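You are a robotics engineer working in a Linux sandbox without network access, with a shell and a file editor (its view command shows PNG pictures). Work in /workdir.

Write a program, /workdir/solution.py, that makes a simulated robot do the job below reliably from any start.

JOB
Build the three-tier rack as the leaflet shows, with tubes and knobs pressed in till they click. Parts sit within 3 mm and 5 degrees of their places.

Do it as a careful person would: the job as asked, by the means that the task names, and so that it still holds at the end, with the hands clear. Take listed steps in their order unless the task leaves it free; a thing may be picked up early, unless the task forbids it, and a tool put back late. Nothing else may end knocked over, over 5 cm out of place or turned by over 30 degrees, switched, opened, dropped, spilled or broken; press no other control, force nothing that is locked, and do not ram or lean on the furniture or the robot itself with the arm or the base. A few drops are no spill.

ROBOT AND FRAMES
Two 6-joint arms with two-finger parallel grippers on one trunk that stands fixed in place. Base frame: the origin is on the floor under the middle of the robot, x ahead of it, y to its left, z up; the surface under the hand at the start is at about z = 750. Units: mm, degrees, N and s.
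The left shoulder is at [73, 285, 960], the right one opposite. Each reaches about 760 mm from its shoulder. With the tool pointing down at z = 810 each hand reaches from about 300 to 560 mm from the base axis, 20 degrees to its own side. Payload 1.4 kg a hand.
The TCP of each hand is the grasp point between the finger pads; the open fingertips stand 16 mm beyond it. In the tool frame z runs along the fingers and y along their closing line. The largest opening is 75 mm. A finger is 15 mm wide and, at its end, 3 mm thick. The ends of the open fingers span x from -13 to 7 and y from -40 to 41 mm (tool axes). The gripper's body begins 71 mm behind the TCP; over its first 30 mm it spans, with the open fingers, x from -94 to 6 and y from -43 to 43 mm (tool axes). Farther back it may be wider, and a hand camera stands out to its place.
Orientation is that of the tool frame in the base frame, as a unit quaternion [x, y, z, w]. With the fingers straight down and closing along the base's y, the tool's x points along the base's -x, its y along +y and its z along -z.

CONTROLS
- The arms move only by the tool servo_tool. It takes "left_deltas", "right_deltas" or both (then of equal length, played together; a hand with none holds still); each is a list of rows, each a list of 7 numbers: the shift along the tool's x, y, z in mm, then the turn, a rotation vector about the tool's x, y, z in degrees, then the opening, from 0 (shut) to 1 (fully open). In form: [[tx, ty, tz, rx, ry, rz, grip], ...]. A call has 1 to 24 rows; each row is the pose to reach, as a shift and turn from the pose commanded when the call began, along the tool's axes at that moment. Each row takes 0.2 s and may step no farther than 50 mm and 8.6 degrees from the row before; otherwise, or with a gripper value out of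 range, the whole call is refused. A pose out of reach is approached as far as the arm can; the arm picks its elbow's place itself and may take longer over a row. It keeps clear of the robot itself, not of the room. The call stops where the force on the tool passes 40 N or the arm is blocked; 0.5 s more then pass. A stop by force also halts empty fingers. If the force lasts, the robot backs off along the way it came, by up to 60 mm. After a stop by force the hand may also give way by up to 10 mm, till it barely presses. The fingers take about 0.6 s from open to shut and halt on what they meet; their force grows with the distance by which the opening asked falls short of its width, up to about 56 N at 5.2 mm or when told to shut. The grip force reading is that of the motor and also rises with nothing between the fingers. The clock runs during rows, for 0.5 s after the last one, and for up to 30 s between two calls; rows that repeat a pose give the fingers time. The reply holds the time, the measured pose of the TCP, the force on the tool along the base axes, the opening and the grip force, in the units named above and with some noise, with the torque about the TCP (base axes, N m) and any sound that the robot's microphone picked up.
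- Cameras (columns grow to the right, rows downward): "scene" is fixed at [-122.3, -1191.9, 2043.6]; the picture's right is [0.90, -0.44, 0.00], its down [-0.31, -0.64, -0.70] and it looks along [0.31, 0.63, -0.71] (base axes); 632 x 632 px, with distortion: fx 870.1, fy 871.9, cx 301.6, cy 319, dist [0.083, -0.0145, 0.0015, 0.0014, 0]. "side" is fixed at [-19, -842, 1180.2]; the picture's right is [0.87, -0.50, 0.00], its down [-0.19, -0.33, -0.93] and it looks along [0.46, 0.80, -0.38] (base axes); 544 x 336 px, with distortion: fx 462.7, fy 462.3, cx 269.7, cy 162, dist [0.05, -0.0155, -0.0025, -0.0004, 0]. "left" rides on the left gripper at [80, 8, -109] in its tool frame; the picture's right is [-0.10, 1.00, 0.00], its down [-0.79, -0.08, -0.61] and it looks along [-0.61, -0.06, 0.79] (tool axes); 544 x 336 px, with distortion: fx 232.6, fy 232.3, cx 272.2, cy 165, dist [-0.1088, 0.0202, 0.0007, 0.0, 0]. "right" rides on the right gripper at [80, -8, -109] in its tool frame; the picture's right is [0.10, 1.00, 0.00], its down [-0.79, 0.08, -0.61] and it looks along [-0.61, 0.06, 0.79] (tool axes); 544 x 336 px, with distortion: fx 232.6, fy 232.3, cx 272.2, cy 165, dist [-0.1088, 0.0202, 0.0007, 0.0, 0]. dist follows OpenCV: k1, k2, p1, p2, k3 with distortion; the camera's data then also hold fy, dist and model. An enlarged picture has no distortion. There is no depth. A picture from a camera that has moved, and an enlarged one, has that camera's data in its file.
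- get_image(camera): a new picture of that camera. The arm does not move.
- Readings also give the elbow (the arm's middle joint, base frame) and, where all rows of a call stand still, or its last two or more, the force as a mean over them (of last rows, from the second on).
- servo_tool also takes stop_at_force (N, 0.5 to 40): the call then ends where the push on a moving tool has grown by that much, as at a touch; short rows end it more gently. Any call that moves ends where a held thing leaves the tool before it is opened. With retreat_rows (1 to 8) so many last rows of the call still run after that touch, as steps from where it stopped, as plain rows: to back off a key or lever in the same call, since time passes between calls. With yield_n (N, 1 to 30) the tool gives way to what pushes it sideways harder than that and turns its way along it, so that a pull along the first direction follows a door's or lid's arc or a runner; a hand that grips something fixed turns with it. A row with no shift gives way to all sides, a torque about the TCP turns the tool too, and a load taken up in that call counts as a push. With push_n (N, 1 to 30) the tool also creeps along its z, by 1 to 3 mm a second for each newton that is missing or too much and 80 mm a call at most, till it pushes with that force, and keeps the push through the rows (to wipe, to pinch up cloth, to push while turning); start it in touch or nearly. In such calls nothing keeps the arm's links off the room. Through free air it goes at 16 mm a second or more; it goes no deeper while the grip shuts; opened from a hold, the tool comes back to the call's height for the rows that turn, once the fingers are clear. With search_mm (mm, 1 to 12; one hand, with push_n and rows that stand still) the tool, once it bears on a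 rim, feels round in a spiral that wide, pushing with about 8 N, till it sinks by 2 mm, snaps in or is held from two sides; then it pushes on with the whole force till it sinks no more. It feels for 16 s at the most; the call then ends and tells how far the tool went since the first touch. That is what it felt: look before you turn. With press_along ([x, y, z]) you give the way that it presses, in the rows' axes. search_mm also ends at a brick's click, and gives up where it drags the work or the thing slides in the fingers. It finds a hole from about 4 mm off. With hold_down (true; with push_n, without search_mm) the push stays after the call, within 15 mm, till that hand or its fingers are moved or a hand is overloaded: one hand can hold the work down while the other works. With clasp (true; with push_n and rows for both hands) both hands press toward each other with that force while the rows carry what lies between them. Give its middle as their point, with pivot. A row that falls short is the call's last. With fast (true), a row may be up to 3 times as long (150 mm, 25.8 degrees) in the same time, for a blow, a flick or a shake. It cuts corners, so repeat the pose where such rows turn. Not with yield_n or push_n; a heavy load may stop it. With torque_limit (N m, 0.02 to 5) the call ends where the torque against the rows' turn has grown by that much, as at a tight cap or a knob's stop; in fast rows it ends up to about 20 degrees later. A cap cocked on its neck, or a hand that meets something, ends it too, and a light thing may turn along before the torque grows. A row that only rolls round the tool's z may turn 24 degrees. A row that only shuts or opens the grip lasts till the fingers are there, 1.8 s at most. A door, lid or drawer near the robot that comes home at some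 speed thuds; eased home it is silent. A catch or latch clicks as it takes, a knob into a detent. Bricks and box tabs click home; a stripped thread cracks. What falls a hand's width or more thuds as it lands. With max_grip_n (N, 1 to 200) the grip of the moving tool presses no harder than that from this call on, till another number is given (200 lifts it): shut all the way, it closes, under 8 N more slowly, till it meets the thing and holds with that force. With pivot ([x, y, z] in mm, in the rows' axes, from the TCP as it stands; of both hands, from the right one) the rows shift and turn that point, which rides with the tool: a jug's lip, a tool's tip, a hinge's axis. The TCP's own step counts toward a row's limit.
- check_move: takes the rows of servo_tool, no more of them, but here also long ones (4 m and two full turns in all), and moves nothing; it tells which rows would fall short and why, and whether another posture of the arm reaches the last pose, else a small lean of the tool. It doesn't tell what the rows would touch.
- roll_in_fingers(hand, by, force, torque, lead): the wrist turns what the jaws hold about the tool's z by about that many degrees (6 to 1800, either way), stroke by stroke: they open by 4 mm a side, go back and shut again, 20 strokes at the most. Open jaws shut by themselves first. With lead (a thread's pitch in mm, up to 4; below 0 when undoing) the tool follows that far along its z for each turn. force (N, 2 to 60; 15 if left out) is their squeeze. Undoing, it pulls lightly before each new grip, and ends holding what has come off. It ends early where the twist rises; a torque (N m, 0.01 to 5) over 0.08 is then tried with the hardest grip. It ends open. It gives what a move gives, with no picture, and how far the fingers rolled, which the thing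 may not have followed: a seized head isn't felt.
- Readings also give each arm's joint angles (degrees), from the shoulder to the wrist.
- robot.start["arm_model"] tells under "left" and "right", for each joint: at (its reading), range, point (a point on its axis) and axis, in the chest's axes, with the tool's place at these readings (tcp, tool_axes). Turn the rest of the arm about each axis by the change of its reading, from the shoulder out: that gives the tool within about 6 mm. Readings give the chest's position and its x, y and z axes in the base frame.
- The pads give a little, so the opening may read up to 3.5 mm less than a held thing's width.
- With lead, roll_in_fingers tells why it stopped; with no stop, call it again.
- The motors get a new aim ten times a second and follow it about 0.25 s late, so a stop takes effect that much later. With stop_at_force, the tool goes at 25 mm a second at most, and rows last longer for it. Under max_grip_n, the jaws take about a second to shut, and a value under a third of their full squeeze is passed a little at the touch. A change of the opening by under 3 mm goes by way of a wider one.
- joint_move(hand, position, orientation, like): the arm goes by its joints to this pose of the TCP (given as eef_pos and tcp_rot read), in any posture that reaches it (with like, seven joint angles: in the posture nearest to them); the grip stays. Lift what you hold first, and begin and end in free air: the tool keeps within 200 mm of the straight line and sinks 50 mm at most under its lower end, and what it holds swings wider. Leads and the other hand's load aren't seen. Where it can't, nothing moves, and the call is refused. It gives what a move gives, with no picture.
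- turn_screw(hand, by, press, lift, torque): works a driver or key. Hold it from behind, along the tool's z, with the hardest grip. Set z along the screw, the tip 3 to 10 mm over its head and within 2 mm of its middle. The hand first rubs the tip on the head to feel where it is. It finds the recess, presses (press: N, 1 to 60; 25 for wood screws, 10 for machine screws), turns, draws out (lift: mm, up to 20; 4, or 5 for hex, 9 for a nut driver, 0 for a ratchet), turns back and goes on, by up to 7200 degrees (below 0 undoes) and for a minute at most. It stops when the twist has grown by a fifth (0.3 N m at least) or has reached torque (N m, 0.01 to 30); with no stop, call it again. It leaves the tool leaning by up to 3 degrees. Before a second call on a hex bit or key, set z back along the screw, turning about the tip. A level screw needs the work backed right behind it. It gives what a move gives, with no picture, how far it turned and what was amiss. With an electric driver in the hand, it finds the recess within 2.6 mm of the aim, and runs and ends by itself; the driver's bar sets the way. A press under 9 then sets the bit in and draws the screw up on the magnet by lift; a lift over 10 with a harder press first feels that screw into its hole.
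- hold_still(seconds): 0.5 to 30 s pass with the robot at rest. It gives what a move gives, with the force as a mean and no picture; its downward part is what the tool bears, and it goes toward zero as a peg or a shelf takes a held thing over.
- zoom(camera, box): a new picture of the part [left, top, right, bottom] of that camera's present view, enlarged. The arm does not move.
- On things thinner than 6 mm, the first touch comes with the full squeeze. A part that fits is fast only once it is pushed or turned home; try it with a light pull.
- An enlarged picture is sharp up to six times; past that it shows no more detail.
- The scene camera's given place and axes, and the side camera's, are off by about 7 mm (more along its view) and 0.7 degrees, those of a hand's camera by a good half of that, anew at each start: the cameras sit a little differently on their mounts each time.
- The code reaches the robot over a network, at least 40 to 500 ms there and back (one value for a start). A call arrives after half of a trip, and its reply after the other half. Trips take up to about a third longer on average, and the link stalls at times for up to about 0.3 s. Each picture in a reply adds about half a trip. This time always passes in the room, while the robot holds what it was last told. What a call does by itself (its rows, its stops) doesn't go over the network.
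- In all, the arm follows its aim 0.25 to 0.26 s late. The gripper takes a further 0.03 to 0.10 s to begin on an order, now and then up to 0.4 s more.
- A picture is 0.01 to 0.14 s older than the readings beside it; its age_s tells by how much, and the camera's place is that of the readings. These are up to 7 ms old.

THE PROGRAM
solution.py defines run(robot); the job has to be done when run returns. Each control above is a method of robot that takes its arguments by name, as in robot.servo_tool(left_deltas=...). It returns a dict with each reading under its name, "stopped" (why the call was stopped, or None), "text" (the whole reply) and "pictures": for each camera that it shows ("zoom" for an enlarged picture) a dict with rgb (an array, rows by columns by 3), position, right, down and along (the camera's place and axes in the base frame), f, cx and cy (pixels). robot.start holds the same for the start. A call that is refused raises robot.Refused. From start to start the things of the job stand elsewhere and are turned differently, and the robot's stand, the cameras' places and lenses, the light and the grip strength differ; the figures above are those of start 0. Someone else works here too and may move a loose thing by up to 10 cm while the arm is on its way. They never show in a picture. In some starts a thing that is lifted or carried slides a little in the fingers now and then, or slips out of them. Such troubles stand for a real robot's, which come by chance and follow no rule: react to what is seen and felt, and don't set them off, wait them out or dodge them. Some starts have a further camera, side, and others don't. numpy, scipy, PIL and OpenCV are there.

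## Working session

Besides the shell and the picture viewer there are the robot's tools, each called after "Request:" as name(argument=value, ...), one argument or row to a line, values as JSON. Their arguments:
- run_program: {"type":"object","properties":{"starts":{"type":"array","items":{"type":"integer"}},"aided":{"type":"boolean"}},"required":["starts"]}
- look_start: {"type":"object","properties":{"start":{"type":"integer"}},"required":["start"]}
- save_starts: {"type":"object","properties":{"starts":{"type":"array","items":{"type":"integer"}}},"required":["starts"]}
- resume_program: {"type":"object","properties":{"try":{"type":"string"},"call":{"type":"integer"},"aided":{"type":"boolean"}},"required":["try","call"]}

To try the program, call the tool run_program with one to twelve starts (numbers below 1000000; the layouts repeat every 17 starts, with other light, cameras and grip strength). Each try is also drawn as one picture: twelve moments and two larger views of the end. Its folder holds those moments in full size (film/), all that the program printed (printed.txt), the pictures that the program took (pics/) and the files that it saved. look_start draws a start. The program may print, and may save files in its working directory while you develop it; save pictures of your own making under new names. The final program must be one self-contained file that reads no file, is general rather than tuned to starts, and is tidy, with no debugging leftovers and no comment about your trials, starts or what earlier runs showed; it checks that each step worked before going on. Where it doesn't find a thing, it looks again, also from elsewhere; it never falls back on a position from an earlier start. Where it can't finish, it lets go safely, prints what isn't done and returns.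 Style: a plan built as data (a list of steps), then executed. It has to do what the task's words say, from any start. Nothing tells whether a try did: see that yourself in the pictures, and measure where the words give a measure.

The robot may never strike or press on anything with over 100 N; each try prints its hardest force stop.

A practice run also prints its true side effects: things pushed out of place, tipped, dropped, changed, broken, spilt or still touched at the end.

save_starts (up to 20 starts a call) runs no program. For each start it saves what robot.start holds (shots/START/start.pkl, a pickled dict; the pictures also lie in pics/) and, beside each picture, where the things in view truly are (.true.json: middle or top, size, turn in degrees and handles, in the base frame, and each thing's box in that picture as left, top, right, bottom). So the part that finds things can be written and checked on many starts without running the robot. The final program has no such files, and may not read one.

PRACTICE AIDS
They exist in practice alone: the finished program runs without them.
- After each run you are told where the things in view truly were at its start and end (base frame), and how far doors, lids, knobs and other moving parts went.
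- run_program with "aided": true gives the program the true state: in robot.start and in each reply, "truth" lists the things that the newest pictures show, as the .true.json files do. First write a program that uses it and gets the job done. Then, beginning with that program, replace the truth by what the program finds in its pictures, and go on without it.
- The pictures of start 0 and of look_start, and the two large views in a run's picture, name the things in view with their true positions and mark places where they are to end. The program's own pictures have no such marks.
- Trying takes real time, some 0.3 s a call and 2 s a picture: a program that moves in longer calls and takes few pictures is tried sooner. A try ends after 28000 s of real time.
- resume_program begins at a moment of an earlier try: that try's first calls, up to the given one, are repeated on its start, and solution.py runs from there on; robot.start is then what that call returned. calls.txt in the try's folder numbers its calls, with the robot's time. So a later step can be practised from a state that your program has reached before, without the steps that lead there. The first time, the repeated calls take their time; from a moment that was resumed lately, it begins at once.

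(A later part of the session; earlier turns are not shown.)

```bash
cd /workdir && grep -B12 -A22 "STOP stopped" runs/017_start22/log.txt | grep -v "  fit" | cut -c1-260; echo ----27; awk '/\[795 /,0' runs/017_start27/log.txt | head -60 | cut -c1-170; grep "part knob" runs/017_start27/log.txt
```

```text
[344 481s] servo_tool STOP None HEARD snap
[344 481s] push [ 0.  0. -7.] [ 235.4   15.7  849.8] True
[347 484s] grip right 34 33.6 miss [ 0.   0.   0.   0.1  0.1 -0. ]
[350 486s] watch 2 [[-0.  -0.1  0.6]] rot [-0.1  0.6  0. ] miss [ 1.4  1.2  0.8] inhand  aim [ 0.  0.]
[350 486s] ======== STEP 10 fill_seat pink tray 0
[350 486s] PICK pink tray at [ 524.4  336.5  775.7] left cost 1.7 pick [ 477.6  376.1  783.3] hd 79 lean 12 place [ 384.3   42.7  897.6] hd -30 lean 12 seat
[351 490s] travel left [ 477.3  376.8  848.4] hd 79 lean 13 miss [ 0.3 -0.6 -0.1]
[352 492s] grip left 24 24.0 miss [-1.5 -1.7 -0.4 -0.3  0.3 -0.2]
[359 499s] grip left 0 2.4 miss [ 0.7 -1.8 -0.3 -0.2 -0.3 -0. ]
[361 503s] servo_tool STOP stopped in row 8 (left hand): the held thing left the tool; the commanded pose is now the measured one HEARD None
[361 503s] TROUBLE Trouble('stopped in row 8 (left hand): the held thing left the tool; the commanded pose is now the measured one') fill_seat|carry_out|pick|rise|slide|follow|send
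[363 505s] grip left 24 24.2 miss [ 0.1  0.7 -0.   0.  -0.1  0.1]
[364 508s] travel left [ 317.9  263.5  987.2] hd -8 lean 4 miss [-0.   1.7 -0.8]
[366 508s] PICK pink tray at [ 520.3  339.1  776.8] left cost 1.9 pick [ 503.9  267.4  783.5] hd -12 lean 12 place [ 268.5   50.   897.2] hd -120 lean 12 seat
[367 512s] travel left [ 504.3  267.9  849.1] hd -12 lean 12 miss [-0.5 -0.5 -0.6]
[368 513s] grip left 24 24.2 miss [-0.9 -0.9 -0.9  0.1  0.1 -0.1]
[374 519s] grip left 0 2.8 miss [-0.4 -1.   0.3  0.1  0.  -0. ]
[377 523s] picked True open 2.8 inhand [ 0.3  0.  -0.7  0.3  0.1 -0.1]
[378 527s] travel right [ 290.8 -366.3 1000.9] hd -15 lean 26 miss [ 0.4  2.9  0.1]
[379 531s] travel left [ 268.5   50.1  931.8] hd -120 lean 12 miss [ 0.1 -0.3  1.6]
[380 535s] travel right [ 234.  -129.  1050.1] hd 9 lean 33 miss [ 0.1  1.3  7.2]
[382 535s] watch 2 [[-0.5  0.6 34.3] [-1.1  0.6 33.6] [-0.5  1.8 35.6] [-1.1  1.8 34.9]] rot [ 0.5  0.4 -0.4] miss [ 1.3 -1.1  1.6] inhand [ 0.3 -0.2 -1.4  0.1 -0.1 -0. ] aim [ 0.  0.]
[386 538s] watch 2 [[-1.8  0.5 13.5] [-1.9  0.5 13.3] [-1.8  0.7 15. ] [-1.9  0.7 14.8]] rot [ 0.1  0.5 -0.1] miss [ 1.4 -1.5  1.1] inhand [ 0.4 -0.4 -1.6  0.1 -0.2  0. ] aim [ 0.  0.]
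[390 542s] watch 2 [[-1.2  0.3 15.4] [-1.1  0.3 15.3] [-1.2  0.1 15.4] [-1.1  0.1 15.3]] rot [ 0.1  0.   0.1] miss [ 0.7 -0.7  0.7] inhand [ 0.4 -0.5 -1.7  0.1 -0.2  0. ] aim [ 0.  0.]
----27
[795 1375s] travel right [  234.9    32.7  1077.9] hd 91 lean 27 miss [ 0.6  1.4 -1.9]
[796 1379s] travel left [  160.9   151.7  1152.3] hd -56 lean 46 miss [ 1.6 -0.6 -2.1]
[798 1379s]   fit383 r0 0.26s s1.9 knob 0.58[0.50/39, 0.70/46] cream 0.78[0.79/386, 0.77/242] [  235.9    36.4  1061.8] col 0.73
[798 1379s]   fit384 r1 0.34s s1.8 knob 0.60[0.50/39, 0.72/50] cream 0.78[0.79/386, 0.77/242] [  235.9    36.3  1061.9] col 0.72
[798 1379s]   fit385 r0 0.29s s1.7 knob 0.58[0.52/39, 0.67/46] cream 0.78[0.79/386, 0.77/242] [  235.8    36.1  1062.2] col 0.74
[798 1379s]   fit386 r0 0.29s s2.0 knob 0.58[0.52/39, 0.67/46] cream 0.77[0.78/386, 0.77/242] [  235.8    36.1  1062.2] col 0.72
[798 1379s]   fit387 r0 0.29s s1.6 knob 0.56[0.49/39, 0.68/45] cream 0.77[0.79/386, 0.77/242] [  235.8    36.1  1062.2] col 0.74
[798 1379s]   fit388 r1 0.55s s5.6 knob 0.24[0.17/53, 0.32/63] cream 0.78[0.79/383, 0.78/240] [  238.     34.8  1052.7] col 0.94
[798 1379s]   fit389 r0 0.25s s3.8 knob 0.57[0.50/39, 0.69/45] cream 0.77[0.78/386, 0.78/242] [  235.8    36.2  1062.2] col 0.72
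[798 1379s]   fit390 r0 0.46s s3.0 knob 0.56[0.48/39, 0.68/45] cream 0.77[0.79/386, 0.77/242] [  235.8    36.1  1062.2] col 0.74
[798 1379s]   fit391 r2 0.37s s2.9 knob 0.40[0.24/58, 0.62/52] cream 0.74[0.78/375, 0.70/232] [  235.6    43.7  1056.5] col 0.94
[798 1379s]   fit392 r0 0.45s s3.6 knob 0.34[0.44/39, 0.29/61] cream 0.78[0.79/386, 0.77/242] [  239.7    33.1  1058.9] col 0.92
[798 1379s]   fit393 r0 0.36s s5.2 knob 0.56[0.49/39, 0.67/45] cream 0.77[0.79/386, 0.77/242] [  235.8    36.1  1062.2] col 0.73
[798 1379s] watch 2 [[-0.9 -1.3 39.1]] rot [ 0.9 -1.3  0.6] miss [ 1.3  0.7 -1.4] inhand [-0.  -0.4 -1.9 -0.9  0.9  0.1] aim [ 0.  0.]
[802 1388s]   fit394 r0 0.22s s0.6 knob 0.62[0.55/39, 0.73/44] cream 0.86[0.90/273, 0.84/218] [  234.6    39.3  1041.1] col 0.66
[802 1388s]   fit395 r1 0.27s s0.5 knob 0.62[0.55/39, 0.73/44] cream 0.87[0.90/273, 0.84/218] [  234.6    39.3  1041.1] col 0.66
[802 1388s]   fit396 r0 0.26s s0.5 knob 0.62[0.55/39, 0.73/44] cream 0.87[0.90/273, 0.84/218] [  234.6    39.2  1041.1] col 0.67
[802 1388s]   fit397 r0 0.26s s1.4 knob 0.61[0.55/40, 0.71/44] cream 0.86[0.90/273, 0.84/218] [  234.6    39.2  1041.1] col 0.67
[802 1388s]   fit398 r0 0.26s s1.8 knob 0.62[0.55/39, 0.73/44] cream 0.87[0.90/273, 0.84/218] [  234.6    39.2  1041.1] col 0.66
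[802 1388s]   fit399 r1 0.55s s0.5 knob 0.61[0.54/40, 0.73/44] cream 0.87[0.90/273, 0.84/218] [  234.6    39.2  1041.1] col 0.67
[802 1388s]   fit400 r0 0.30s s3.2 knob 0.61[0.55/39, 0.71/44] cream 0.86[0.89/273, 0.85/218] [  234.6    39.1  1041. ] col 0.68
[802 1388s]   fit401 r0 0.30s s3.6 knob 0.60[0.52/39, 0.73/44] cream 0.86[0.90/273, 0.84/218] [  234.5    39.2  1041.1] col 0.66
[802 1388s]   fit402 r2 0.47s s0.5 knob 0.62[0.55/39, 0.73/44] cream 0.87[0.90/273, 0.84/218] [  234.6    39.2  1041.1] col 0.67
[802 1388s]   fit403 r0 0.30s s5.5 knob 0.57[0.53/41, 0.66/44] cream 0.87[0.90/273, 0.84/218] [  234.6    39.1  1041. ] col 0.68
[802 1388s]   fit404 r0 0.38s s5.9 knob 0.60[0.53/38, 0.71/44] cream 0.86[0.90/273, 0.84/218] [  234.5    39.3  1041.1] col 0.66
[802 1388s] watch 2 [[-1.   1.7 18.4]] rot [-0.5  0.5  0.2] miss [ 1.3 -1.  -0.6] inhand [ 0.1 -0.3 -2.1 -0.5  0.4  0.1] aim [ 0.  0.]
[806 1396s]   fit405 r0 0.17s s0.2 knob 0.58[0.53/41, 0.68/44] cream 0.85[0.89/271, 0.81/217] [  236.9    38.2  1039.6] col 0.79
[806 1396s]   fit406 r1 0.28s s0.1 knob 0.60[0.54/41, 0.70/44] cream 0.84[0.89/271, 0.81/217] [  236.9    38.2  1039.6] col 0.76
[806 1396s]   fit407 r0 0.17s s0.1 knob 0.58[0.53/41, 0.68/44] cream 0.85[0.89/271, 0.81/217] [  236.9    38.2  1039.5] col 0.76
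[806 1396s]   fit408 r0 0.22s s1.6 knob 0.57[0.53/41, 0.65/44] cream 0.85[0.89/271, 0.81/217] [  236.9    38.2  1039.5] col 0.77
[806 1396s]   fit409 r0 0.24s s1.6 knob 0.59[0.54/41, 0.68/44] cream 0.85[0.90/271, 0.81/217] [  236.9    38.2  1039.5] col 0.78
[806 1396s]   fit410 r1 0.43s s0.1 knob 0.59[0.55/40, 0.68/44] cream 0.85[0.89/271, 0.81/217] [  236.9    38.2  1039.5] col 0.76
[806 1396s]   fit411 r0 0.29s s3.4 knob 0.57[0.53/41, 0.65/44] cream 0.85[0.89/271, 0.81/217] [  236.9    38.2  1039.5] col 0.72
[806 1396s]   fit412 r0 0.48s s3.4 knob 0.57[0.51/40, 0.68/44] cream 0.84[0.89/271, 0.81/217] [  236.9    38.2  1039.5] col 0.78
[806 1396s]   fit413 r2 0.33s s0.1 knob 0.60[0.54/41, 0.70/44] cream 0.84[0.89/271, 0.81/217] [  236.9    38.2  1039.5] col 0.76
[806 1396s]   fit414 r0 0.48s s2.0 knob 0.42[0.30/16, 0.48/56] cream 0.80[0.82/296, 0.78/218] [  237.     26.3  1045.4] col 0.00
[806 1396s]   fit415 r0 0.27s s5.6 knob 0.58[0.52/40, 0.68/44] cream 0.86[0.89/271, 0.82/216] [  236.9    38.2  1039.5] col 0.78
[806 1396s] watch 2 [[ 0.5 -0.3 16.9]] rot [ 0.  -0.1 -0.1] miss [-0.7 -0.   1.3] inhand [ 0.1 -0.2 -2.1 -0.4  0.3  0.1] aim [ 0.  0.]
[809 1404s]   fit416 r0 0.19s s0.5 knob 0.55[0.38/21, 0.76/29] cream 0.84[0.89/180, 0.81/182] [  236.8    38.4  1029.8] col 0.67
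[809 1404s]   fit417 r1 0.36s s0.5 knob 0.57[0.38/21, 0.79/29] cream 0.84[0.89/180, 0.81/182] [  236.8    38.5  1029.8] col 0.67
[809 1404s]   fit418 r0 0.22s s0.5 knob 0.53[0.36/23, 0.75/29] cream 0.84[0.89/180, 0.82/182] [  236.8    38.6  1029.7] col 0.67
[809 1404s]   fit419 r0 0.22s s1.4 knob 0.56[0.38/21, 0.77/30] cream 0.84[0.89/180, 0.82/182] [  236.9    38.3  1029.7] col 0.67
[809 1404s]   fit420 r0 0.21s s1.3 knob 0.54[0.42/24, 0.73/28] cream 0.84[0.89/180, 0.81/182] [  236.7    38.8  1029.7] col 0.66
[809 1404s]   fit421 r1 0.43s s0.5 knob 0.55[0.38/21, 0.75/29] cream 0.84[0.89/180, 0.82/182] [  236.8    38.6  1029.7] col 0.67
[809 1404s]   fit422 r0 0.46s s2.9 knob 0.57[0.43/23, 0.74/30] cream 0.84[0.89/180, 0.81/184] [  237.1    38.   1029.7] col 0.69
[809 1404s]   fit423 r0 0.31s s2.8 knob 0.55[0.45/25, 0.71/30] cream 0.84[0.89/180, 0.81/182] [  236.6    39.1  1029.7] col 0.66
[809 1404s]   fit424 r2 0.37s s0.4 knob 0.57[0.38/21, 0.79/29] cream 0.84[0.89/180, 0.81/182] [  236.8    38.5  1029.7] col 0.67
[809 1404s]   fit425 r0 0.44s s3.6 knob 0.29[0.37/25, 0.28/67] cream 0.82[0.86/192, 0.81/162] [  233.7    21.6  1030.2] col 0.00
[809 1404s]   fit426 r0 0.37s s1.9 knob 0.58[0.43/20, 0.75/31] cream 0.84[0.89/181, 0.81/184] [  236.8    36.6  1033.5] col 0.93
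[809 1404s] watch 2 [[  1.2   2.8  12. ]] rot [19.  -8.7  1.7] miss [-0.4  0.1 -0.2] inhand [  2.7   4.9  -5.5 -19.8   9.4  -1.8] aim [ 0.  0.]
[809 1404s] TROUBLE Trouble('the right hand cannot reach that far') fill_seat|carry_out|run|enter|slide|line|joints
[812 1424s] travel left [  293.2   361.1  1001.5] hd 15 lean 25 miss [-1.2 -0.9 -1.8]
[813 1429s] travel right [ 232.1 -178.   839.3] hd 39 lean 5 miss [-0.5 -0.6  1.4]
[814 1429s]   fit427 r0 0.05s s1.1 knob 0.65[0.71/44] [ 230.8 -179.9  827.3] col 0.95
[819 1440s] grip right 36 35.3 miss [-0.7  0.8 -0.9  0.   0.   0.2]
[821 1442s]   fit428 r0 0.08s s2.6 knob 0.11[0.11/54] [ 238.9 -191.5  775. ] col 0.02
[821 1442s]   fit429 r1 0.08s s0.6 knob 0.05[0.06/51] [ 230.8 -183.3  767.6] col 0.01
[821 1442s]   fit430 r0 0.07s s3.7 knob 0.50[0.53/62] [ 255. -155.  761.] col 0.95
[821 1442s]   fit431 r0 0.08s s2.3 knob 0.10[0.10/53] [ 212.  -169.8  768.6] col 0.26
[821 1442s]   fit432 r0 0.07s s2.3 knob 0.21[0.22/51] [ 213.5 -167.8  766.8] col 0.05
[96 158s] part knob [ 333.3 -110.9  765.9] yaw 0.0 tilt 0.3 bottom 750.4
[96 158s] part knob [ 383.2 -351.9  773.4] yaw -0.1 tilt 0.9 bottom 757.8
[96 158s] part knob [ 424.9 -114.2  768.5] yaw 0.1 tilt 1.1 bottom 752.9
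[96 158s] part knob [608.4 -36.5 762.9] yaw -0.0 tilt 0.7 bottom 747.3
```

```bash
cd /workdir && grep "site" runs/017_start29/log.txt | head -1; awk '/STEP 11/,/STEP 12/' runs/017_start29/log.txt | grep -v "  fit" | cut -c1-210; grep "PICK div" runs/017_start29/log.txt | cut -c1-200
```

```text
[96 138s] site [ 330.   80.  796.] 150.0
[318 504s] ======== STEP 11 fill_seat divider 1
[318 504s] PICK divider at [ 297.7 -150.7  779.8] right cost 0.4 pick [ 294.8 -150.7  795.3] hd 0 lean 21 place [ 326.3   79.6  911.8] hd 60 lean 21 seat
[319 509s] travel right [ 296.5 -149.6  861.2] hd 1 lean 21 miss [-1.7 -1.1 -0.9]
[320 510s] grip right 22 21.8 miss [-0.3 -0.2  0.3 -0.   0.4  0.1]
[324 515s] grip right 0 2.7 miss [ 1.3  0.6  2.3 -0.  -0.3  0.3]
[327 519s] picked True open 2.7 inhand [ 0.2  0.4 -2.1  0.4 -0.4  0.1]
[328 522s] travel left [  289.7   362.7  1003.8] hd 16 lean 26 miss [ 0.9 -0.2 -2.1]
[329 526s] travel right [ 325.    78.5  963.9] hd 59 lean 20 miss [ 1.   0.9  2.5]
[330 528s] travel left [  282.7   267.6  1032. ] hd 1 lean 34 miss [ 0.8  0.3 -2.1]
[332 528s] watch 2 [[ 0.2  0.2 53.6] [-0.2  0.2 52.1]] rot [ 0.9 -0.1 -0.3] miss [ 1.  -0.3  1.2] inhand [ 0.1  1.2 -1.2  0.1 -0.4  0.3] aim [ 0.  0.]
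[336 532s] watch 2 [[-0.4 -0.9 33.9] [-0.1 -0.9 33.2]] rot [ 0.4  0.1  0.2] miss [-1.  -0.4  1.7] inhand [-0.   1.2 -1.2  0.1 -0.5  0.3] aim [ 0.  0.]
[339 535s] watch 2 [[ 1.9 -2.  30.7] [ 1.6 -2.  32.3]] rot [-0.9  0.5 -0.2] miss [ 0.8 -2.4 -6.4] inhand [ 0.   1.2 -1.2  0.1 -0.5  0.4] aim [ 0.  0.]
[344 540s] watch 2 [[-0.5  2.1 33.1] [-0.8  2.1 32.3]] rot [ 0.5 -0.1 -0.2] miss [ 0.7  0.2  2.3] inhand [-0.   1.2 -1.2  0.2 -0.5  0.3] aim [-1.   1.2]
[348 544s] watch 2 [[-0.9 -0.  36.2] [-0.8 -0.  37.1]] rot [-0.5  0.2  0.1] miss [ 0.1 -0.9 -0.9] inhand [-0.   1.2 -1.2  0.2 -0.5  0.2] aim [-1.   1.2]
[351 547s] watch 2 [[-0.7 -0.2 28.3] [-0.7 -0.2 29.2]] rot [-0.5  0.1 -0. ] miss [-0.3 -1.  -3.8] inhand [-0.   1.2 -1.2  0.2 -0.4  0.3] aim [-1.   1.2]
[356 553s] watch 2 [[-1.6  1.5 34.2] [-1.3  1.5 33.4]] rot [ 0.5  0.1  0.2] miss [ 0.1  0.1  1.4] inhand [-0.   1.2 -1.1  0.2 -0.5  0.2] aim [-1.2  1.3]
[359 556s] watch 2 [[ 0.5 -1.5 30.7] [ 0.4 -1.5 31.8]] rot [-0.7  0.2 -0.1] miss [ 0.3 -3.  -6.3] inhand [-0.   1.2 -1.2  0.2 -0.4  0.3] aim [-1.2  1.3]
[364 561s] watch 2 [[-0.2  1.2 35.7] [-0.2  1.2 35.7]] rot [ 0.  0. -0.] miss [-0.1 -0.9 -0.4] inhand [-0.   1.2 -1.2  0.3 -0.5  0.3] aim [-0.9  2. ]
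[368 565s] watch 2 [[-0.3  0.7 36.9] [ 0.1  0.7 37.4]] rot [-0.3  0.2  0.3] miss [ 0.6 -1.5 -1.6] inhand [-0.   1.2 -1.2  0.3 -0.5  0.3] aim [-0.9  2. ]
[372 568s] watch 2 [[-0.5  2.1 34.9] [-0.7  2.1 34.5]] rot [ 0.2 -0.  -0.2] miss [ 0.  -0.1  0.9] inhand [-0.   1.2 -1.2  0.3 -0.5  0.3] aim [-0.9  2. ]
[375 572s] watch 2 [[ 0.2  0.8 28.9] [-0.1  0.8 30.2]] rot [-0.8  0.1 -0.1] miss [ 0.5 -0.9 -4.4] inhand [-0.   1.3 -1.3  0.2 -0.5  0.3] aim [-0.9  2. ]
[380 577s] watch 2 [[-0.   1.6 34.6] [ 0.1  1.6 34.9]] rot [-0.2 -0.2  0.1] miss [ 0.6 -0.8  0.4] inhand [-0.   1.2 -1.2  0.2 -0.5  0.3] aim [-0.9  2. ]
[384 581s] watch 2 [[-1.1  2.6 35. ] [-0.9  2.6 34.7]] rot [ 0.2  0.2  0.1] miss [ 0.2  0.6  0.8] inhand [-0.1  1.1 -1.2  0.2 -0.5  0.3] aim [-0.9  2. ]
[387 584s] watch 2 [[-0.6  0.6 29.1] [-0.3  0.6 29.8]] rot [-0.4  0.2  0.2] miss [-0.  -1.7 -5.2] inhand [-0.1  1.2 -1.1  0.3 -0.5  0.3] aim [-0.9  2. ]
[392 590s] watch 2 [[-0.6  0.6 36.5] [-0.3  0.6 36.1]] rot [ 0.2  0.   0.2] miss [-0.  -0.3 -0.3] inhand [-0.1  1.2 -1.2  0.2 -0.5  0.3] aim [-0.6  1. ]
[395 593s] watch 2 [[ 1.  -0.2 31.9] [ 0.8 -0.2 33.6]] rot [-1.  -0.  -0.1] miss [ 1.1 -1.4 -7.8] inhand [-0.   1.1 -1.2  0.2 -0.5  0.3] aim [-0.6  1. ]
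[396 596s] TROUBLE Trouble('the divider does not go in') fill_seat|carry_out|run|enter
[399 601s] travel right [ 325.8   80.5  969.6] hd 59 lean 21 miss [-0.1 -1.4 -2.1]
[400 602s] travel left [  280.9   267.   1030.4] hd 1 lean 34 miss [ 2.3  1.4 -0.3]
[402 602s] watch 2 [[ 0.7 -2.3 57. ] [-0.1 -2.3 57.5]] rot [-0.3  0.1 -0.5] miss [-0.  -1.7 -2. ] inhand [-0.   1.2 -1.1  0.1 -0.5  0.3] aim [ 0.  0.]
[406 606s] watch 2 [[ 0.1 -0.3 32.7] [ 0.1 -0.3 32.2]] rot [ 0.3 -0.   0. ] miss [-0.  -0.6  3. ] inhand [ 0.   1.3 -1.2  0.1 -0.5  0.3] aim [ 0.  0.]
[409 609s] watch 2 [[ 0.8 -1.9 30.8] [ 0.3 -1.9 32.2]] rot [-0.8  0.3 -0.3] miss [ 0.3 -1.8 -6.5] inhand [ 0.   1.2 -1.2  0.2 -0.5  0.3] aim [ 0.  0.]
[414 614s] watch 2 [[-1.2  0.7 34.2] [-1.5  0.7 33.5]] rot [ 0.4  0.2 -0.2] miss [-1.9  0.1  1.4] inhand [-0.1  1.2 -1.1  0.2 -0.5  0.2] aim [-0.3  1.1]
[418 618s] watch 2 [[ 1.3 -0.2 35.6] [ 1.2 -0.2 35.6]] rot [ 0.   0.1 -0.1] miss [ 0.9 -1.8 -0.1] inhand [-0.   1.2 -1.1  0.2 -0.5  0.3] aim [-0.3  1.1]
[422 622s] watch 2 [[-0.7  2.1 35.1] [-0.7  2.1 35. ]] rot [ 0.1  0.1  0. ] miss [-0.1  0.8  0.6] inhand [-0.   1.2 -1.2  0.2 -0.5  0.2] aim [-0.3  1.1]
[425 625s] watch 2 [[ 0.5 -1.5 30.5] [ 0.4 -1.5 31.8]] rot [-0.8  0.1 -0. ] miss [-0.1 -2.4 -6.3] inhand [-0.   1.2 -1.2  0.2 -0.5  0.3] aim [-0.3  1.1]
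[430 630s] watch 2 [[  0.1   2.1  37.1] [  0.5   2.1  38. ]] rot [-0.5  0.1  0.3] miss [ 1.4 -0.3 -2.3] inhand [-0.   1.2 -1.2  0.2 -0.5  0.3] aim [-1.2  2. ]
[434 634s] watch 2 [[-1.3  0.8 34.6] [-1.2  0.8 34. ]] rot [ 0.4 -0.   0.1] miss [-0.6 -1.2  1.5] inhand [-0.   1.2 -1.2  0.2 -0.5  0.3] aim [-1.2  2. ]
[437 637s] watch 2 [[-0.4  0.8 26.9] [-0.8  0.8 27.1]] rot [-0.1  0.1 -0.2] miss [ 0.1 -1.1 -2.2] inhand [-0.   1.3 -1.4  0.1 -0.5  0.3] aim [-1.2  2. ]
[440 641s] watch 2 [[-0.4  0.3  0.8] [-0.2  0.3  2.2]] rot [-0.8  0.   0.1] miss [ 0.4 -1.6 -2.9] inhand [-0.1  1.4 -1.1  0.3 -0.5  0. ] aim [-1.2  2. ]
[443 643s] watch 2 [[-0.4  0.4  0.8] [-0.6  0.4  1.9]] rot [-0.6  0.1 -0.1] miss [ 0.  -1.3 -3.4] inhand [-0.1  1.4 -1.1  0.3 -0.5  0. ] aim [-1.2  2. ]
[446 645s] watch 2 [[-0.3  0.4  1. ] [-0.5  0.5  1.9]] rot [-0.5  0.1 -0.1] miss [ 0.1 -1.4 -3.4] inhand [-0.2  1.4 -1.1  0.2 -0.5  0. ] aim [-1.2  2. ]
[448 650s] grip right 22 22.1 miss [-1.   0.5 -0.  -0.2  0.   0.1]
[451 652s] watch 2 [[-0.2  0.4  0.9] [-0.6  0.4  0.8]] rot [ 0.1  0.4 -0.2] miss [ 1.1  0.7 -0.7] inhand  aim [-1.2  2. ]
[451 652s] ======== STEP 12 fill_seat tube 1
[115 177s] PICK divider at [297.  -80.7 779.1] right cost 0.6 pick [294.1 -80.7 794.6] hd 0 lean 21 place [ 327.    78.1  800.7] hd 60 lean 20 seat
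[318 504s] PICK divider at [ 297.7 -150.7  779.8] right cost 0.4 pick [ 294.8 -150.7  795.3] hd 0 lean 21 place [ 326.3   79.6  911.8] hd 60 lean 21 seat
```

```bash
cd /workdir; ls; wc -l src/*; mkdir -p /tmp/w; cat build.sh; cat dev.cfg
```

```text
__pycache__
an1.py
an2.py
an3.py
an4.py
armerr.pkl
b1.py
b2.py
b3.py
b4.py
b5.py
b6.py
bench.sh
build.sh
c1.py
c2.py
c3.py
c4.py
c5.py
c6.py
cal1.py
cal2.py
cal3.py
cal4.py
cases
cov1.py
cs.py
dev.cfg
dry.py
dryall.sh
dryref.pkl
e1.py
e2.py
e3.py
e4.py
e5.py
ed.py
fake.py
fu.py
geo.py
harvest.py
kin.py
kin0.py
lint.py
log.txt
mk.sh
mont.py
pics
q1.py
q2.py
rp.py
runs
s1.py
s2.py
s3.py
s4.py
s5.py
shapes0.py
shots
solution.py
src
start0
t1.py
top.py
tr.py
v
x1.py
xlib.py
    28 src/a_head.py
   123 src/b_frames.py
   213 src/c_shapes.py
   103 src/c_tkinds.py
   393 src/d_vision.py
   269 src/e_arm.py
   128 src/f_room.py
   348 src/g_bench.py
   222 src/h_plan.py
   115 src/i_fitting.py
   210 src/j_job.py
   126 src/z_dev.py
  2278 total
#!/bin/bash
# build.sh [final]
cd /workdir
if [ "$1" = final ]; then cat src/[a-y]_*.py > solution.py; else cat src/*.py > solution.py; fi
python3 -m py_compile solution.py
stop=99
```

```bash
cd /workdir; cat src/a_head* src/b_frames* src/c_shapes* src/c_tkinds*
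```

```text
"""Build the three-tier rack of the leaflet with two soft arms.

The hand cameras find the parts by fitting their known outlines to the pictures.
One hand carries a part while both cameras watch it being lined up with its seat.
Lengths are in mm, angles in degrees, forces in N; a pose is a 4 x 4 matrix.
"""
import contextlib
import itertools
import math
from collections import namedtuple

import cv2
import numpy as np
from scipy.linalg import block_diag
from scipy.optimize import least_squares
from scipy.sparse.csgraph import dijkstra
from scipy.spatial import ConvexHull, KDTree
from scipy.spatial.transform import Rotation

TABLE = 750.0
RAD = math.pi / 180
UP = np.array([0.0, 0.0, 1.0])


class Trouble(Exception):
    """Something did not work out; the step that met it looks again and starts over."""


# ---------------------------------------------------------------- poses

def move(x=0.0, y=0.0, z=0.0):
    return np.array([[1, 0, 0, x], [0, 1, 0, y], [0, 0, 1, z], [0, 0, 0, 1.0]])


def rx(angle):
    c, s = math.cos(angle * RAD), math.sin(angle * RAD)
    return np.array([[1, 0, 0, 0], [0, c, -s, 0], [0, s, c, 0], [0, 0, 0, 1]])


def ry(angle):
    c, s = math.cos(angle * RAD), math.sin(angle * RAD)
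    return np.array([[c, 0, s, 0], [0, 1, 0, 0], [-s, 0, c, 0], [0, 0, 0, 1]])


def rz(angle):
    c, s = math.cos(angle * RAD), math.sin(angle * RAD)
    return np.array([[c, -s, 0, 0], [s, c, 0, 0], [0, 0, 1, 0], [0, 0, 0, 1]])


def make_pose(axes, origin):
    pose = np.eye(4)
    pose[:3, :3], pose[:3, 3] = axes, origin
    return pose


def inv(pose):
    return make_pose(pose[:3, :3].T, -pose[:3, :3].T @ pose[:3, 3])


def apply(pose, points):
    return np.asarray(points, float) @ pose[:3, :3].T + pose[:3, 3]


def nudge(pose, change):
    """Shift a pose by change[:3] and turn it about its own origin by the rotation vector change[3:]."""
    turn = cv2.Rodrigues(np.asarray(change[3:], float) * RAD)[0]
    return make_pose(turn @ pose[:3, :3], pose[:3, 3] + change[:3])


def offset(pose, base):
    """The change that nudges base into pose."""
    turn = Rotation.from_matrix(pose[:3, :3] @ base[:3, :3].T).as_rotvec(degrees=True)
    return np.r_[pose[:3, 3] - base[:3, 3], turn]


def norm(vector):
    return np.linalg.norm(vector, axis=-1)


def bearing(vector):
    return math.atan2(vector[1], vector[0]) / RAD


def angle_between(a, b):
    return math.acos(np.clip(a @ b / (norm(a) * norm(b)), -1, 1)) / RAD


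def spread(*sigmas):
    return np.diag(np.square(np.array(sigmas, float)))


def pointing(heading, lean):
    """Tool axes with the fingers down, leaning towards the heading and closing across it."""
    return rz(heading) @ ry(180 - lean)


# ---------------------------------------------------------------- kinematics

JOINT_LOW = np.array([-148, -88, 30, -88, 2, -118.0])
JOINT_HIGH = np.array([148, 118, 160, 88, 178, 118.0])
UPPER_ARM, FOREARM, FOREARM_BEND = 264.0, math.hypot(60, 245), math.atan2(60, 245)
WRIST_TO_TOOL = move(44, 0, 166.3)


def arm_base(side):
    """side is +1 for the left arm and -1 for the right one."""
    return np.array([60.0, 300.0 * side, 960.0])


def chain(side, q):
    """The frames of the six joints, and last that of the tool."""
    links = (move(*arm_base(side)) @ rz(-side * q[0]), move(x=20) @ ry(q[1]), move(z=UPPER_ARM) @ ry(q[2]),
             move(-60, 0, 245) @ ry(q[3]), move(z=74) @ rx(-side * q[4]), ry(q[5]), rx(90 * side) @ WRIST_TO_TOOL)
    return list(itertools.accumulate(links, np.matmul))


def forward(side, q):
    return chain(side, q)[-1]


def jacobian(side, q):
    """How the tool shifts (mm) and turns (degrees) for each degree of each joint."""
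    f = chain(side, q)
    axes = np.array([-side * f[0][:3, 2], f[1][:3, 1], f[2][:3, 1], f[3][:3, 1], -side * f[4][:3, 0], f[5][:3, 1]])
    levers = f[6][:3, 3] - np.array([joint[:3, 3] for joint in f[:6]])
    return np.vstack([np.cross(axes, levers).T * RAD, axes.T])


def inverse(side, pose):
    """The joint angles for a tool pose, or None where it is too far away."""
    x, y, z = pose[:3, 3] - pose[:3, :3] @ WRIST_TO_TOOL[:3, 3] - arm_base(side)
    heading = math.atan2(y, x)
    local = rz(-heading / RAD) @ pose
    lean = math.atan2(local[0, 2], local[2, 2]) % math.tau
    out, up = math.hypot(x, y) - 20 - 74 * math.sin(lean), z - 74 * math.cos(lean)
    cosine = (out ** 2 + up ** 2 - UPPER_ARM ** 2 - FOREARM ** 2) / (2 * UPPER_ARM * FOREARM)
    if abs(cosine) > 1:
        return None
    bend = math.acos(cosine)
    shoulder = math.atan2(out, up) - math.atan2(FOREARM * math.sin(bend), UPPER_ARM + FOREARM * cosine)
    elbow = bend + FOREARM_BEND
    swing = math.acos(min(1.0, max(-1.0, -side * local[1, 2])))
    roll = math.atan2(-side * local[1, 0], local[1, 1])
    return np.array([-side * heading, shoulder, elbow, lean - shoulder - elbow, swing, roll]) / RAD


def joint_room(q):
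    """Degrees left to the nearest end of a joint's range."""
    return -90.0 if q is None else min((q - JOINT_LOW).min(), (JOINT_HIGH - q).min())


# ---------------------------------------------------------------- shapes of the parts and of the gripper

class Solid:
    """A convex body, kept as corners, as points halfway between them and as a fixed number of bounding planes."""
    PLANES = 16

    def __init__(self, corners):
        self.corners = np.array(corners, float)
        planes = np.unique(ConvexHull(self.corners).equations.round(4), axis=0)
        self.planes = planes[np.arange(self.PLANES) % len(planes)]
        self.middle = self.corners.mean(0)
        self.radius = norm(self.corners - self.middle).max()
        self.skin = np.array([(a + b) / 2 for a, b in itertools.combinations_with_replacement(self.corners, 2)])


def box(*extents):
    return list(itertools.product(*extents))


def arc(radius, z, centre=(0, 0), count=12, start=0, sweep=360):
    a = np.linspace(start, start + sweep, count + 1) * RAD
    return np.c_[centre[0] + radius * np.cos(a), centre[1] + radius * np.sin(a), np.full(count + 1, float(z))]


def rounded_rectangle(half_x, half_y, radius, z):
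    corners = [arc(radius, z, (sx * (half_x - radius), sy * (half_y - radius)), 4, 90 * i, 90)
               for i, (sx, sy) in enumerate(((1, 1), (-1, 1), (-1, -1), (1, -1)))]
    return np.vstack(corners + [corners[0][:1]])


class Shape:
    """Sharp edges, round sides whose outline depends on the viewpoint, and solids that hide and collide."""

    def __init__(self, spacing):
        self.spacing = spacing
        self.points, self.tangents = np.zeros((0, 3)), np.zeros((0, 3))
        self.sides, self.solids = [], []

    def line(self, corners, spacing=None):
        corners = np.array(corners, float)
        legs = np.diff(corners, axis=0)
        ends = np.r_[0, np.cumsum(norm(legs))]
        count = max(1, round(ends[-1] / (spacing or self.spacing)))
        along = (np.arange(count) + 0.5) * ends[-1] / count
        leg = np.searchsorted(ends, along) - 1
        tangents = legs[leg] / norm(legs[leg])[:, None]
        self.points = np.vstack([self.points, corners[leg] + tangents * (along - ends[leg])[:, None]])
        self.tangents = np.vstack([self.tangents, tangents])

    def circle(self, radius, z, centre=(0, 0), count=20):
        ring = arc(radius, z, centre, count)[:-1]
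        self.points = np.vstack([self.points, ring])
        self.tangents = np.vstack([self.tangents, np.cross(UP, ring - [*centre, z]) / radius])

    def round_side(self, centre, low, high, count, quadrant=None):
        """low and high are (radius, z); with a quadrant it is only the rounded corner of a box."""
        self.sides.append((np.array(centre, float), low, high, count, quadrant))
        if quadrant is None:
            self.solid(np.vstack([arc(*low, centre)[:-1], arc(*high, centre)[:-1]]))

    def solid(self, corners):
        self.solids.append(Solid(corners))

    def walls(self, half_x, half_y, thickness, bottom, top):
        for s in (1, -1):
            self.solid(box((s * (half_x - thickness), s * half_x), (3.5 - half_y, half_y - 3.5), (bottom, top)))
            self.solid(box((3.5 - half_x, half_x - 3.5), (s * (half_y - thickness), s * half_y), (bottom, top)))
        self.solid(box((2 - half_x, half_x - 2), (2 - half_y, half_y - 2), (bottom, bottom + 3)))

    def edges(self, eye):
        """Points on all edges as they run for this eye, hidden or not, and their tangents."""
        points, tangents = [self.points], [self.tangents]
        for centre, (r0, z0), (r1, z1), count, quadrant in self.sides:
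            towards = eye[:2] - centre
            cosine = (r0 + (r1 - r0) * (eye[2] - z0) / (z1 - z0)) / norm(towards)
            for sign in (1, -1) if abs(cosine) < 1 else ():
                a = math.atan2(towards[1], towards[0]) + sign * math.acos(cosine)
                out = np.array([math.cos(a), math.sin(a)])
                if quadrant is None or (out * quadrant).min() > 0:
                    start, run = np.r_[centre + r0 * out, z0], np.r_[(r1 - r0) * out, z1 - z0]
                    points.append(start + np.outer((np.arange(count) + 0.5) / count, run))
                    tangents.append(np.tile(run / norm(run), (count, 1)))
        return np.vstack(points), np.vstack(tangents)

    def finish(self):
        """Derive the corners, some points inside (for colour) and a cloud of points all over (for collisions)."""
        self.corners = np.vstack([solid.corners for solid in self.solids])
        self.middle = (self.corners.min(0) + self.corners.max(0)) / 2
        self.radius = norm(self.corners - self.middle).max()
        self.bounds = Solid(box(*zip(self.corners.min(0), self.corners.max(0))))
        cloud, chance = [self.corners], np.random.default_rng(0)
        for solid in self.solids:
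            count = round(ConvexHull(solid.corners).area / 120) + 1
            cloud.append(chance.dirichlet(np.full(len(solid.corners), 0.15), count) @ solid.corners)
        inside = self.middle + 0.85 * (np.vstack(cloud[1:]) - self.middle)
        self.inside = inside[np.linspace(0, len(inside) - 1, 30).astype(int)]
        cloud = np.vstack(cloud + [self.points])
        self.cloud = cloud[np.unique(np.round(cloud / 5), axis=0, return_index=True)[1]]
        return self


POSTS = [(85.5 * sx, 39.0 * sy) for sx in (1, -1) for sy in (1, -1)]
TRAY_HEIGHT, FOOT_HEIGHT, TUBE_LENGTH, PIN_LENGTH, STUB_LENGTH = 38.0, 8.0, 75.0, 12.0, 14.0


def tray_shape(feet):
    """The origin is level with the tops of the posts; x is the long way."""
    shape = Shape(4)
    shape.line(rounded_rectangle(74.8, 54.8, 6.3, -0.45))
    shape.line(rounded_rectangle(72.2, 52.2, 3.7, -0.45))
    shape.line(rounded_rectangle(74.8, 54.8, 6.3, -36.7))
    shape.walls(74.8, 54.8, 2.6, -TRAY_HEIGHT, -0.45)
    for post in POSTS:
        shape.round_side(post, (11.5, -TRAY_HEIGHT), (11.5, 0), 8)
        shape.circle(11.5, 0, post, 24)
        shape.circle(11.5, -TRAY_HEIGHT, post, 16)
        shape.circle(6.5, 0, post, 16)
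        if feet:
            shape.round_side(post, (10, -TRAY_HEIGHT - FOOT_HEIGHT), (10, -TRAY_HEIGHT), 1)
        sx, sy = np.sign(post)
        for x in (2.7 * sx, 5.3 * sx):
            shape.line([(x, 47.2 * sy, -32), (x, 47.2 * sy, -5.4)])
        shape.solid(box((2.7 * sx, 5.3 * sx), (47.2 * sy, 52.2 * sy), (-TRAY_HEIGHT, -3.4)))
    return shape.finish()


def stub(shape):
    shape.round_side((0, 0), (4.9, 1 - STUB_LENGTH), (4.9, 0), 6)
    shape.circle(4.9, 1 - STUB_LENGTH, count=16)


def tube_shape():
    """The origin is where the white body meets the stub below it."""
    shape = Shape(3)
    stub(shape)
    shape.round_side((0, 0), (7, 0), (7, TUBE_LENGTH), 24)
    shape.circle(7, 0, count=24)
    shape.circle(7, TUBE_LENGTH, count=24)
    shape.round_side((0, 0), (4, TUBE_LENGTH), (4, TUBE_LENGTH + 9.8), 4)
    shape.round_side((0, 0), (4, TUBE_LENGTH + 9.8), (2.4, TUBE_LENGTH + PIN_LENGTH), 1)
    shape.circle(2.4, TUBE_LENGTH + PIN_LENGTH, count=8)
    return shape.finish()


def knob_shape():
    """The origin is where the head meets the stub below it."""
    shape = Shape(2)
    stub(shape)
    shape.round_side((0, 0), (9, 0), (9, 13.7), 8)
    shape.round_side((0, 0), (9, 13.7), (6.1, 18), 3)
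    shape.circle(9, 0, count=24)
    shape.circle(6.1, 18, count=16)
    return shape.finish()


def divider_shape():
    """The origin is the middle of the flat lower edge; y is the long way."""
    shape = Shape(3)
    half = [(48.1, 0), (51, 4.2), (51, 32), (22, 46)]
    contour = half + [(-y, z) for y, z in half[::-1]]
    for x in (1.9, -1.9):
        shape.line([(x, y, z) for y, z in contour + contour[:1]])
    for y, z in contour:
        shape.line([(1.9, y, z), (-1.9, y, z)], 2)
    shape.solid([(x, y, z) for x in (1.9, -1.9) for y, z in contour])
    return shape.finish()


def cup_shape():
    """The origin is the middle of the bottom; the hook is on the side of +x."""
    shape = Shape(2.5)
    shape.line(rounded_rectangle(20, 23, 4.6, 44.7))
    shape.line(rounded_rectangle(17.5, 20.5, 2.1, 44.7))
    shape.line(rounded_rectangle(20, 23, 4.6, 1.2))
    shape.walls(20, 23, 2.5, 0, 44.7)
    for sx, sy in itertools.product((1, -1), repeat=2):
        shape.round_side((15.4 * sx, 18.4 * sy), (4.6, 2), (4.6, 43.7), 14, (sx, sy))
    for y in (16, -16):
        shape.line([(17.4, y, 47.9), (28, y, 47.9), (28, y, 33.2), (25.3, y, 33.2), (25.3, y, 45.3), (20, y, 45.3)], 2)
    for x, z in ((17.4, 47.9), (28, 47.9), (28, 33.2)):
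        shape.line([(x, -16, z), (x, 16, z)])
    shape.solid(box((17.4, 28), (-16, 16), (45.3, 47.9)))
    shape.solid(box((25.3, 28), (-16, 16), (33.2, 47.9)))
    return shape.finish()


FINGER = [Solid([(x, y, z) for x, z, thickness in corners for y in (0, thickness)]) for corners in (
    [(6.5, 12.8, 2.5), (-7, 15.6, 2.5), (-32, -16, 6.3), (7.7, -16, 6.3)],
    [(-32, -16, 6.3), (7.7, -16, 6.3), (-76, -64, 26), (8, -64, 26)])]
HAND_BODY = [Solid(box((-94, 7), (-45, 45), (-101, -62))), Solid(box((-85, -5), (-38, 38), (-205, -101))),
             Solid(box((-5, 95), (-20, 20), (-150, -125)))]
CAMERA_BODY = Solid(apply(move(92, 0, -124) @ ry(-38), box((-15, 15), (-23, 23), (-15, 15))))


def finger_poses(opening):
    return [move(y=opening / 2), move(y=-opening / 2) @ np.diag([1.0, -1, 1, 1])]


def fingers_shape(opening):
    """The outline of the fingers as their own camera sees them."""
    shape = Shape(2)
    for pose in finger_poses(opening):
        shape.line(apply(pose, [(8, 21.5, -52.6), (7.7, 6.2, -15.6), (6.5, 2, 12.8), (6.5, 0, 12.8),
                                (-7, 0, 15.6), (-36.5, 0.75, -22)]))
    return shape


def gripper_solids(opening):
    """The gripper as (solid, pose in the tool frame), fingers first."""
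    fingers = [(solid, pose) for pose in finger_poses(opening) for solid in FINGER]
    return fingers + [(solid, np.eye(4)) for solid in HAND_BODY + [CAMERA_BODY]]


# ---------------------------------------------------------------- the kinds of part, how to grasp them, and the plan

Colour = namedtuple("Colour", "tint leeway shade")      # log(red / green), log(blue / green); lightness against the table
Grasp = namedtuple("Grasp", "pose width opening release cost")  # the tool in the part's frame; openings to come and go with
Step = namedtuple("Step", "action kind tier")             # a method of Builder; the tier of the tray that the part goes onto

LEANS = (-8, 2, 12, 21, 26, 31, 37, 44)
TIER = TRAY_HEIGHT + TUBE_LENGTH
TABLE_COLOUR = Colour((0, 0), (0.13, 0.15), (0.5, 9))


def pinch(point, heading, lean, width, opening, reach=8.0, cost=0.0, release=None):
    """A grasp that has this point of the part between the pads, so far beyond the TCP."""
    pose = move(*point) @ pointing(heading, lean) @ move(z=-reach)
    return Grasp(pose, width, opening, release or opening, cost + ((lean - 22) / 16) ** 2)


def tray_grasps():
    walls = [((73.5 * s, y, -20), 90) for s in (1, -1) for y in (0, 14, -14)]
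    walls += [((x, 53.5 * s, -20), 0) for s in (1, -1) for x in (32, -32, 50, -50)]
    return [pinch(point, heading + turn, lean, 3, 24, cost=(math.hypot(*point[:2]) - 60) / 40 + abs(point[1] * heading) / 2500)
            for point, heading in walls for turn in (0, 180) for lean in LEANS]


def divider_grasps():
    return [pinch((0, 0, 31), heading, lean, 4, 22) for heading in (90, -90) for lean in LEANS]


def tube_grasps():
    return [pinch((0, 0, 54), heading, lean, 14, 34, reach=3) for heading in range(0, 360, 20) for lean in LEANS]


def knob_grasps():
    return [pinch((0, 0, 10), heading, lean, 18, opening, cost=(36 - opening) / 8)
            for heading in range(0, 360, 20) for lean in LEANS for opening in (36, 28)]


def cup_grasps():
    walls = [((-18.75, 0), 90), ((-11, 21.75), 0), ((-11, -21.75), 0)]
    return [pinch((*point, 36), heading + turn, lean, 2.5, 20, release=12)
            for point, heading in walls for turn in (0, 180) for lean in (*LEANS, 50)]


class Kind:
    """What is known of one kind of part.

    period: the turn about its z after which it looks the same (0 if round).
    stand: the height of its origin over what it stands on.
    seats: its places in the frame of its tier's tray.
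    entry, depth, leeway: the points that enter first, how far they go in, and how far off they may be in x and y.
    """

    def __init__(self, name, shape, colour, count, grasps, period, stand, weight, seats, entry, depth, leeway,
                 clicks=False, cell=5, shortlist=700, wobble=1.0, aside=0.0, lookalikes=()):
        self.name, self.shape, self.colour, self.count, self.grasps = name, shape, colour, count, grasps
        self.period, self.stand, self.weight, self.seats = period, stand, weight, seats
        self.entry, self.depth, self.leeway, self.clicks = np.array(entry, float), depth, np.array(leeway), clicks
        self.cell, self.shortlist, self.wobble, self.aside = cell, shortlist, wobble, aside
        self.lookalikes = [np.eye(4), *lookalikes]

    def twins(self):
        """The turns about its z that leave it the same."""
        return [rz(angle) for angle in range(0, 360, self.period or 20)]

    def standing(self):
        step = int(np.clip(600 / self.shape.radius, 6, 15))
        return [move(z=self.stand) @ rz(angle) for angle in range(0, self.period or 1, step)]


def tray_kind(name, colour, feet=False):
    return Kind(name, tray_shape(feet), colour, 1, tray_grasps(), 180, TRAY_HEIGHT + FOOT_HEIGHT * feet, 1.0,
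                [move(z=TIER)], [(*post, -TRAY_HEIGHT) for post in POSTS], PIN_LENGTH, (1.3, 1.3), cell=7, shortlist=350,
                wobble=2.5)


GREEN = tray_kind("green tray", Colour((-0.28, -0.17), (0.2, 0.16), (0.2, 9)), feet=True)
PINK = tray_kind("pink tray", Colour((0.52, 0.14), (0.3, 0.16), (0.2, 9)))
CREAM = tray_kind("cream tray", Colour((0.04, -0.2), (0.09, 0.14), (0.4, 9)))
TRAYS = [GREEN, PINK, CREAM]
DIVIDER = Kind("divider", divider_shape(), Colour((0.22, -1.3), (0.2, 0.65), (0.2, 9)), 3, divider_grasps(), 180, 0.0, 0.2,
               [move(z=3 - TRAY_HEIGHT)], [(0, 49, 0), (0, -49, 0)], 31.6, (0.7, 1.8), cell=4)
TUBE = Kind("tube", tube_shape(), Colour((0, 0), (0.14, 0.16), (0.55, 9)), 8, tube_grasps(), 0, STUB_LENGTH + 4, 0.2,
            [move(*post) for post in POSTS], [(0, 0, -STUB_LENGTH)], STUB_LENGTH, (1.0, 1.0), True, 4, 30000)
KNOB = Kind("knob", knob_shape(), Colour((-0.02, 0.05), (0.16, 0.2), (0.1, 0.75)), 4, knob_grasps(), 0, STUB_LENGTH, 0.1,
            [move(*post) for post in POSTS], [(0, 0, -STUB_LENGTH)], STUB_LENGTH, (1.0, 1.0), True, 3, 30000)
CUP = Kind("cup", cup_shape(), Colour((-0.45, 0.38), (0.35, 0.28), (0.05, 9)), 2, cup_grasps(), 360, 0.0, 0.25,
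           [rz(angle) @ move(-96.2, 0, -45.3) for angle in (0, 180)], [(26.6, 16, 33.2), (26.6, -16, 33.2)], 12.1, (1.0, 1.5),
           cell=4, shortlist=300, wobble=6.0, aside=24.0, lookalikes=[rz(90), rz(180), rz(270)])
KINDS = [*TRAYS, CUP, DIVIDER, TUBE, KNOB]

PLAN = [
    Step("clear_site", CUP, 2), Step("clear_site", KNOB, 2),
    Step("found_rack", GREEN, 0),                                           # leaflet, step 1
    Step("lay_ready", CUP, 2), Step("lay_ready", KNOB, 2),
    Step("fill_seat", DIVIDER, 0), *[Step("fill_seat", TUBE, 0)] * 4,       # step 2
    Step("fill_seat", PINK, 0),                                             # step 3
    Step("fill_seat", DIVIDER, 1), *[Step("fill_seat", TUBE, 1)] * 4,       # step 4
    Step("fill_seat", CREAM, 1),                                            # step 5
    Step("fill_seat", DIVIDER, 2), *[Step("fill_seat", KNOB, 2)] * 4,       # step 6
    *[Step("fill_seat", CUP, 2)] * 2,                                       # step 7
]
```

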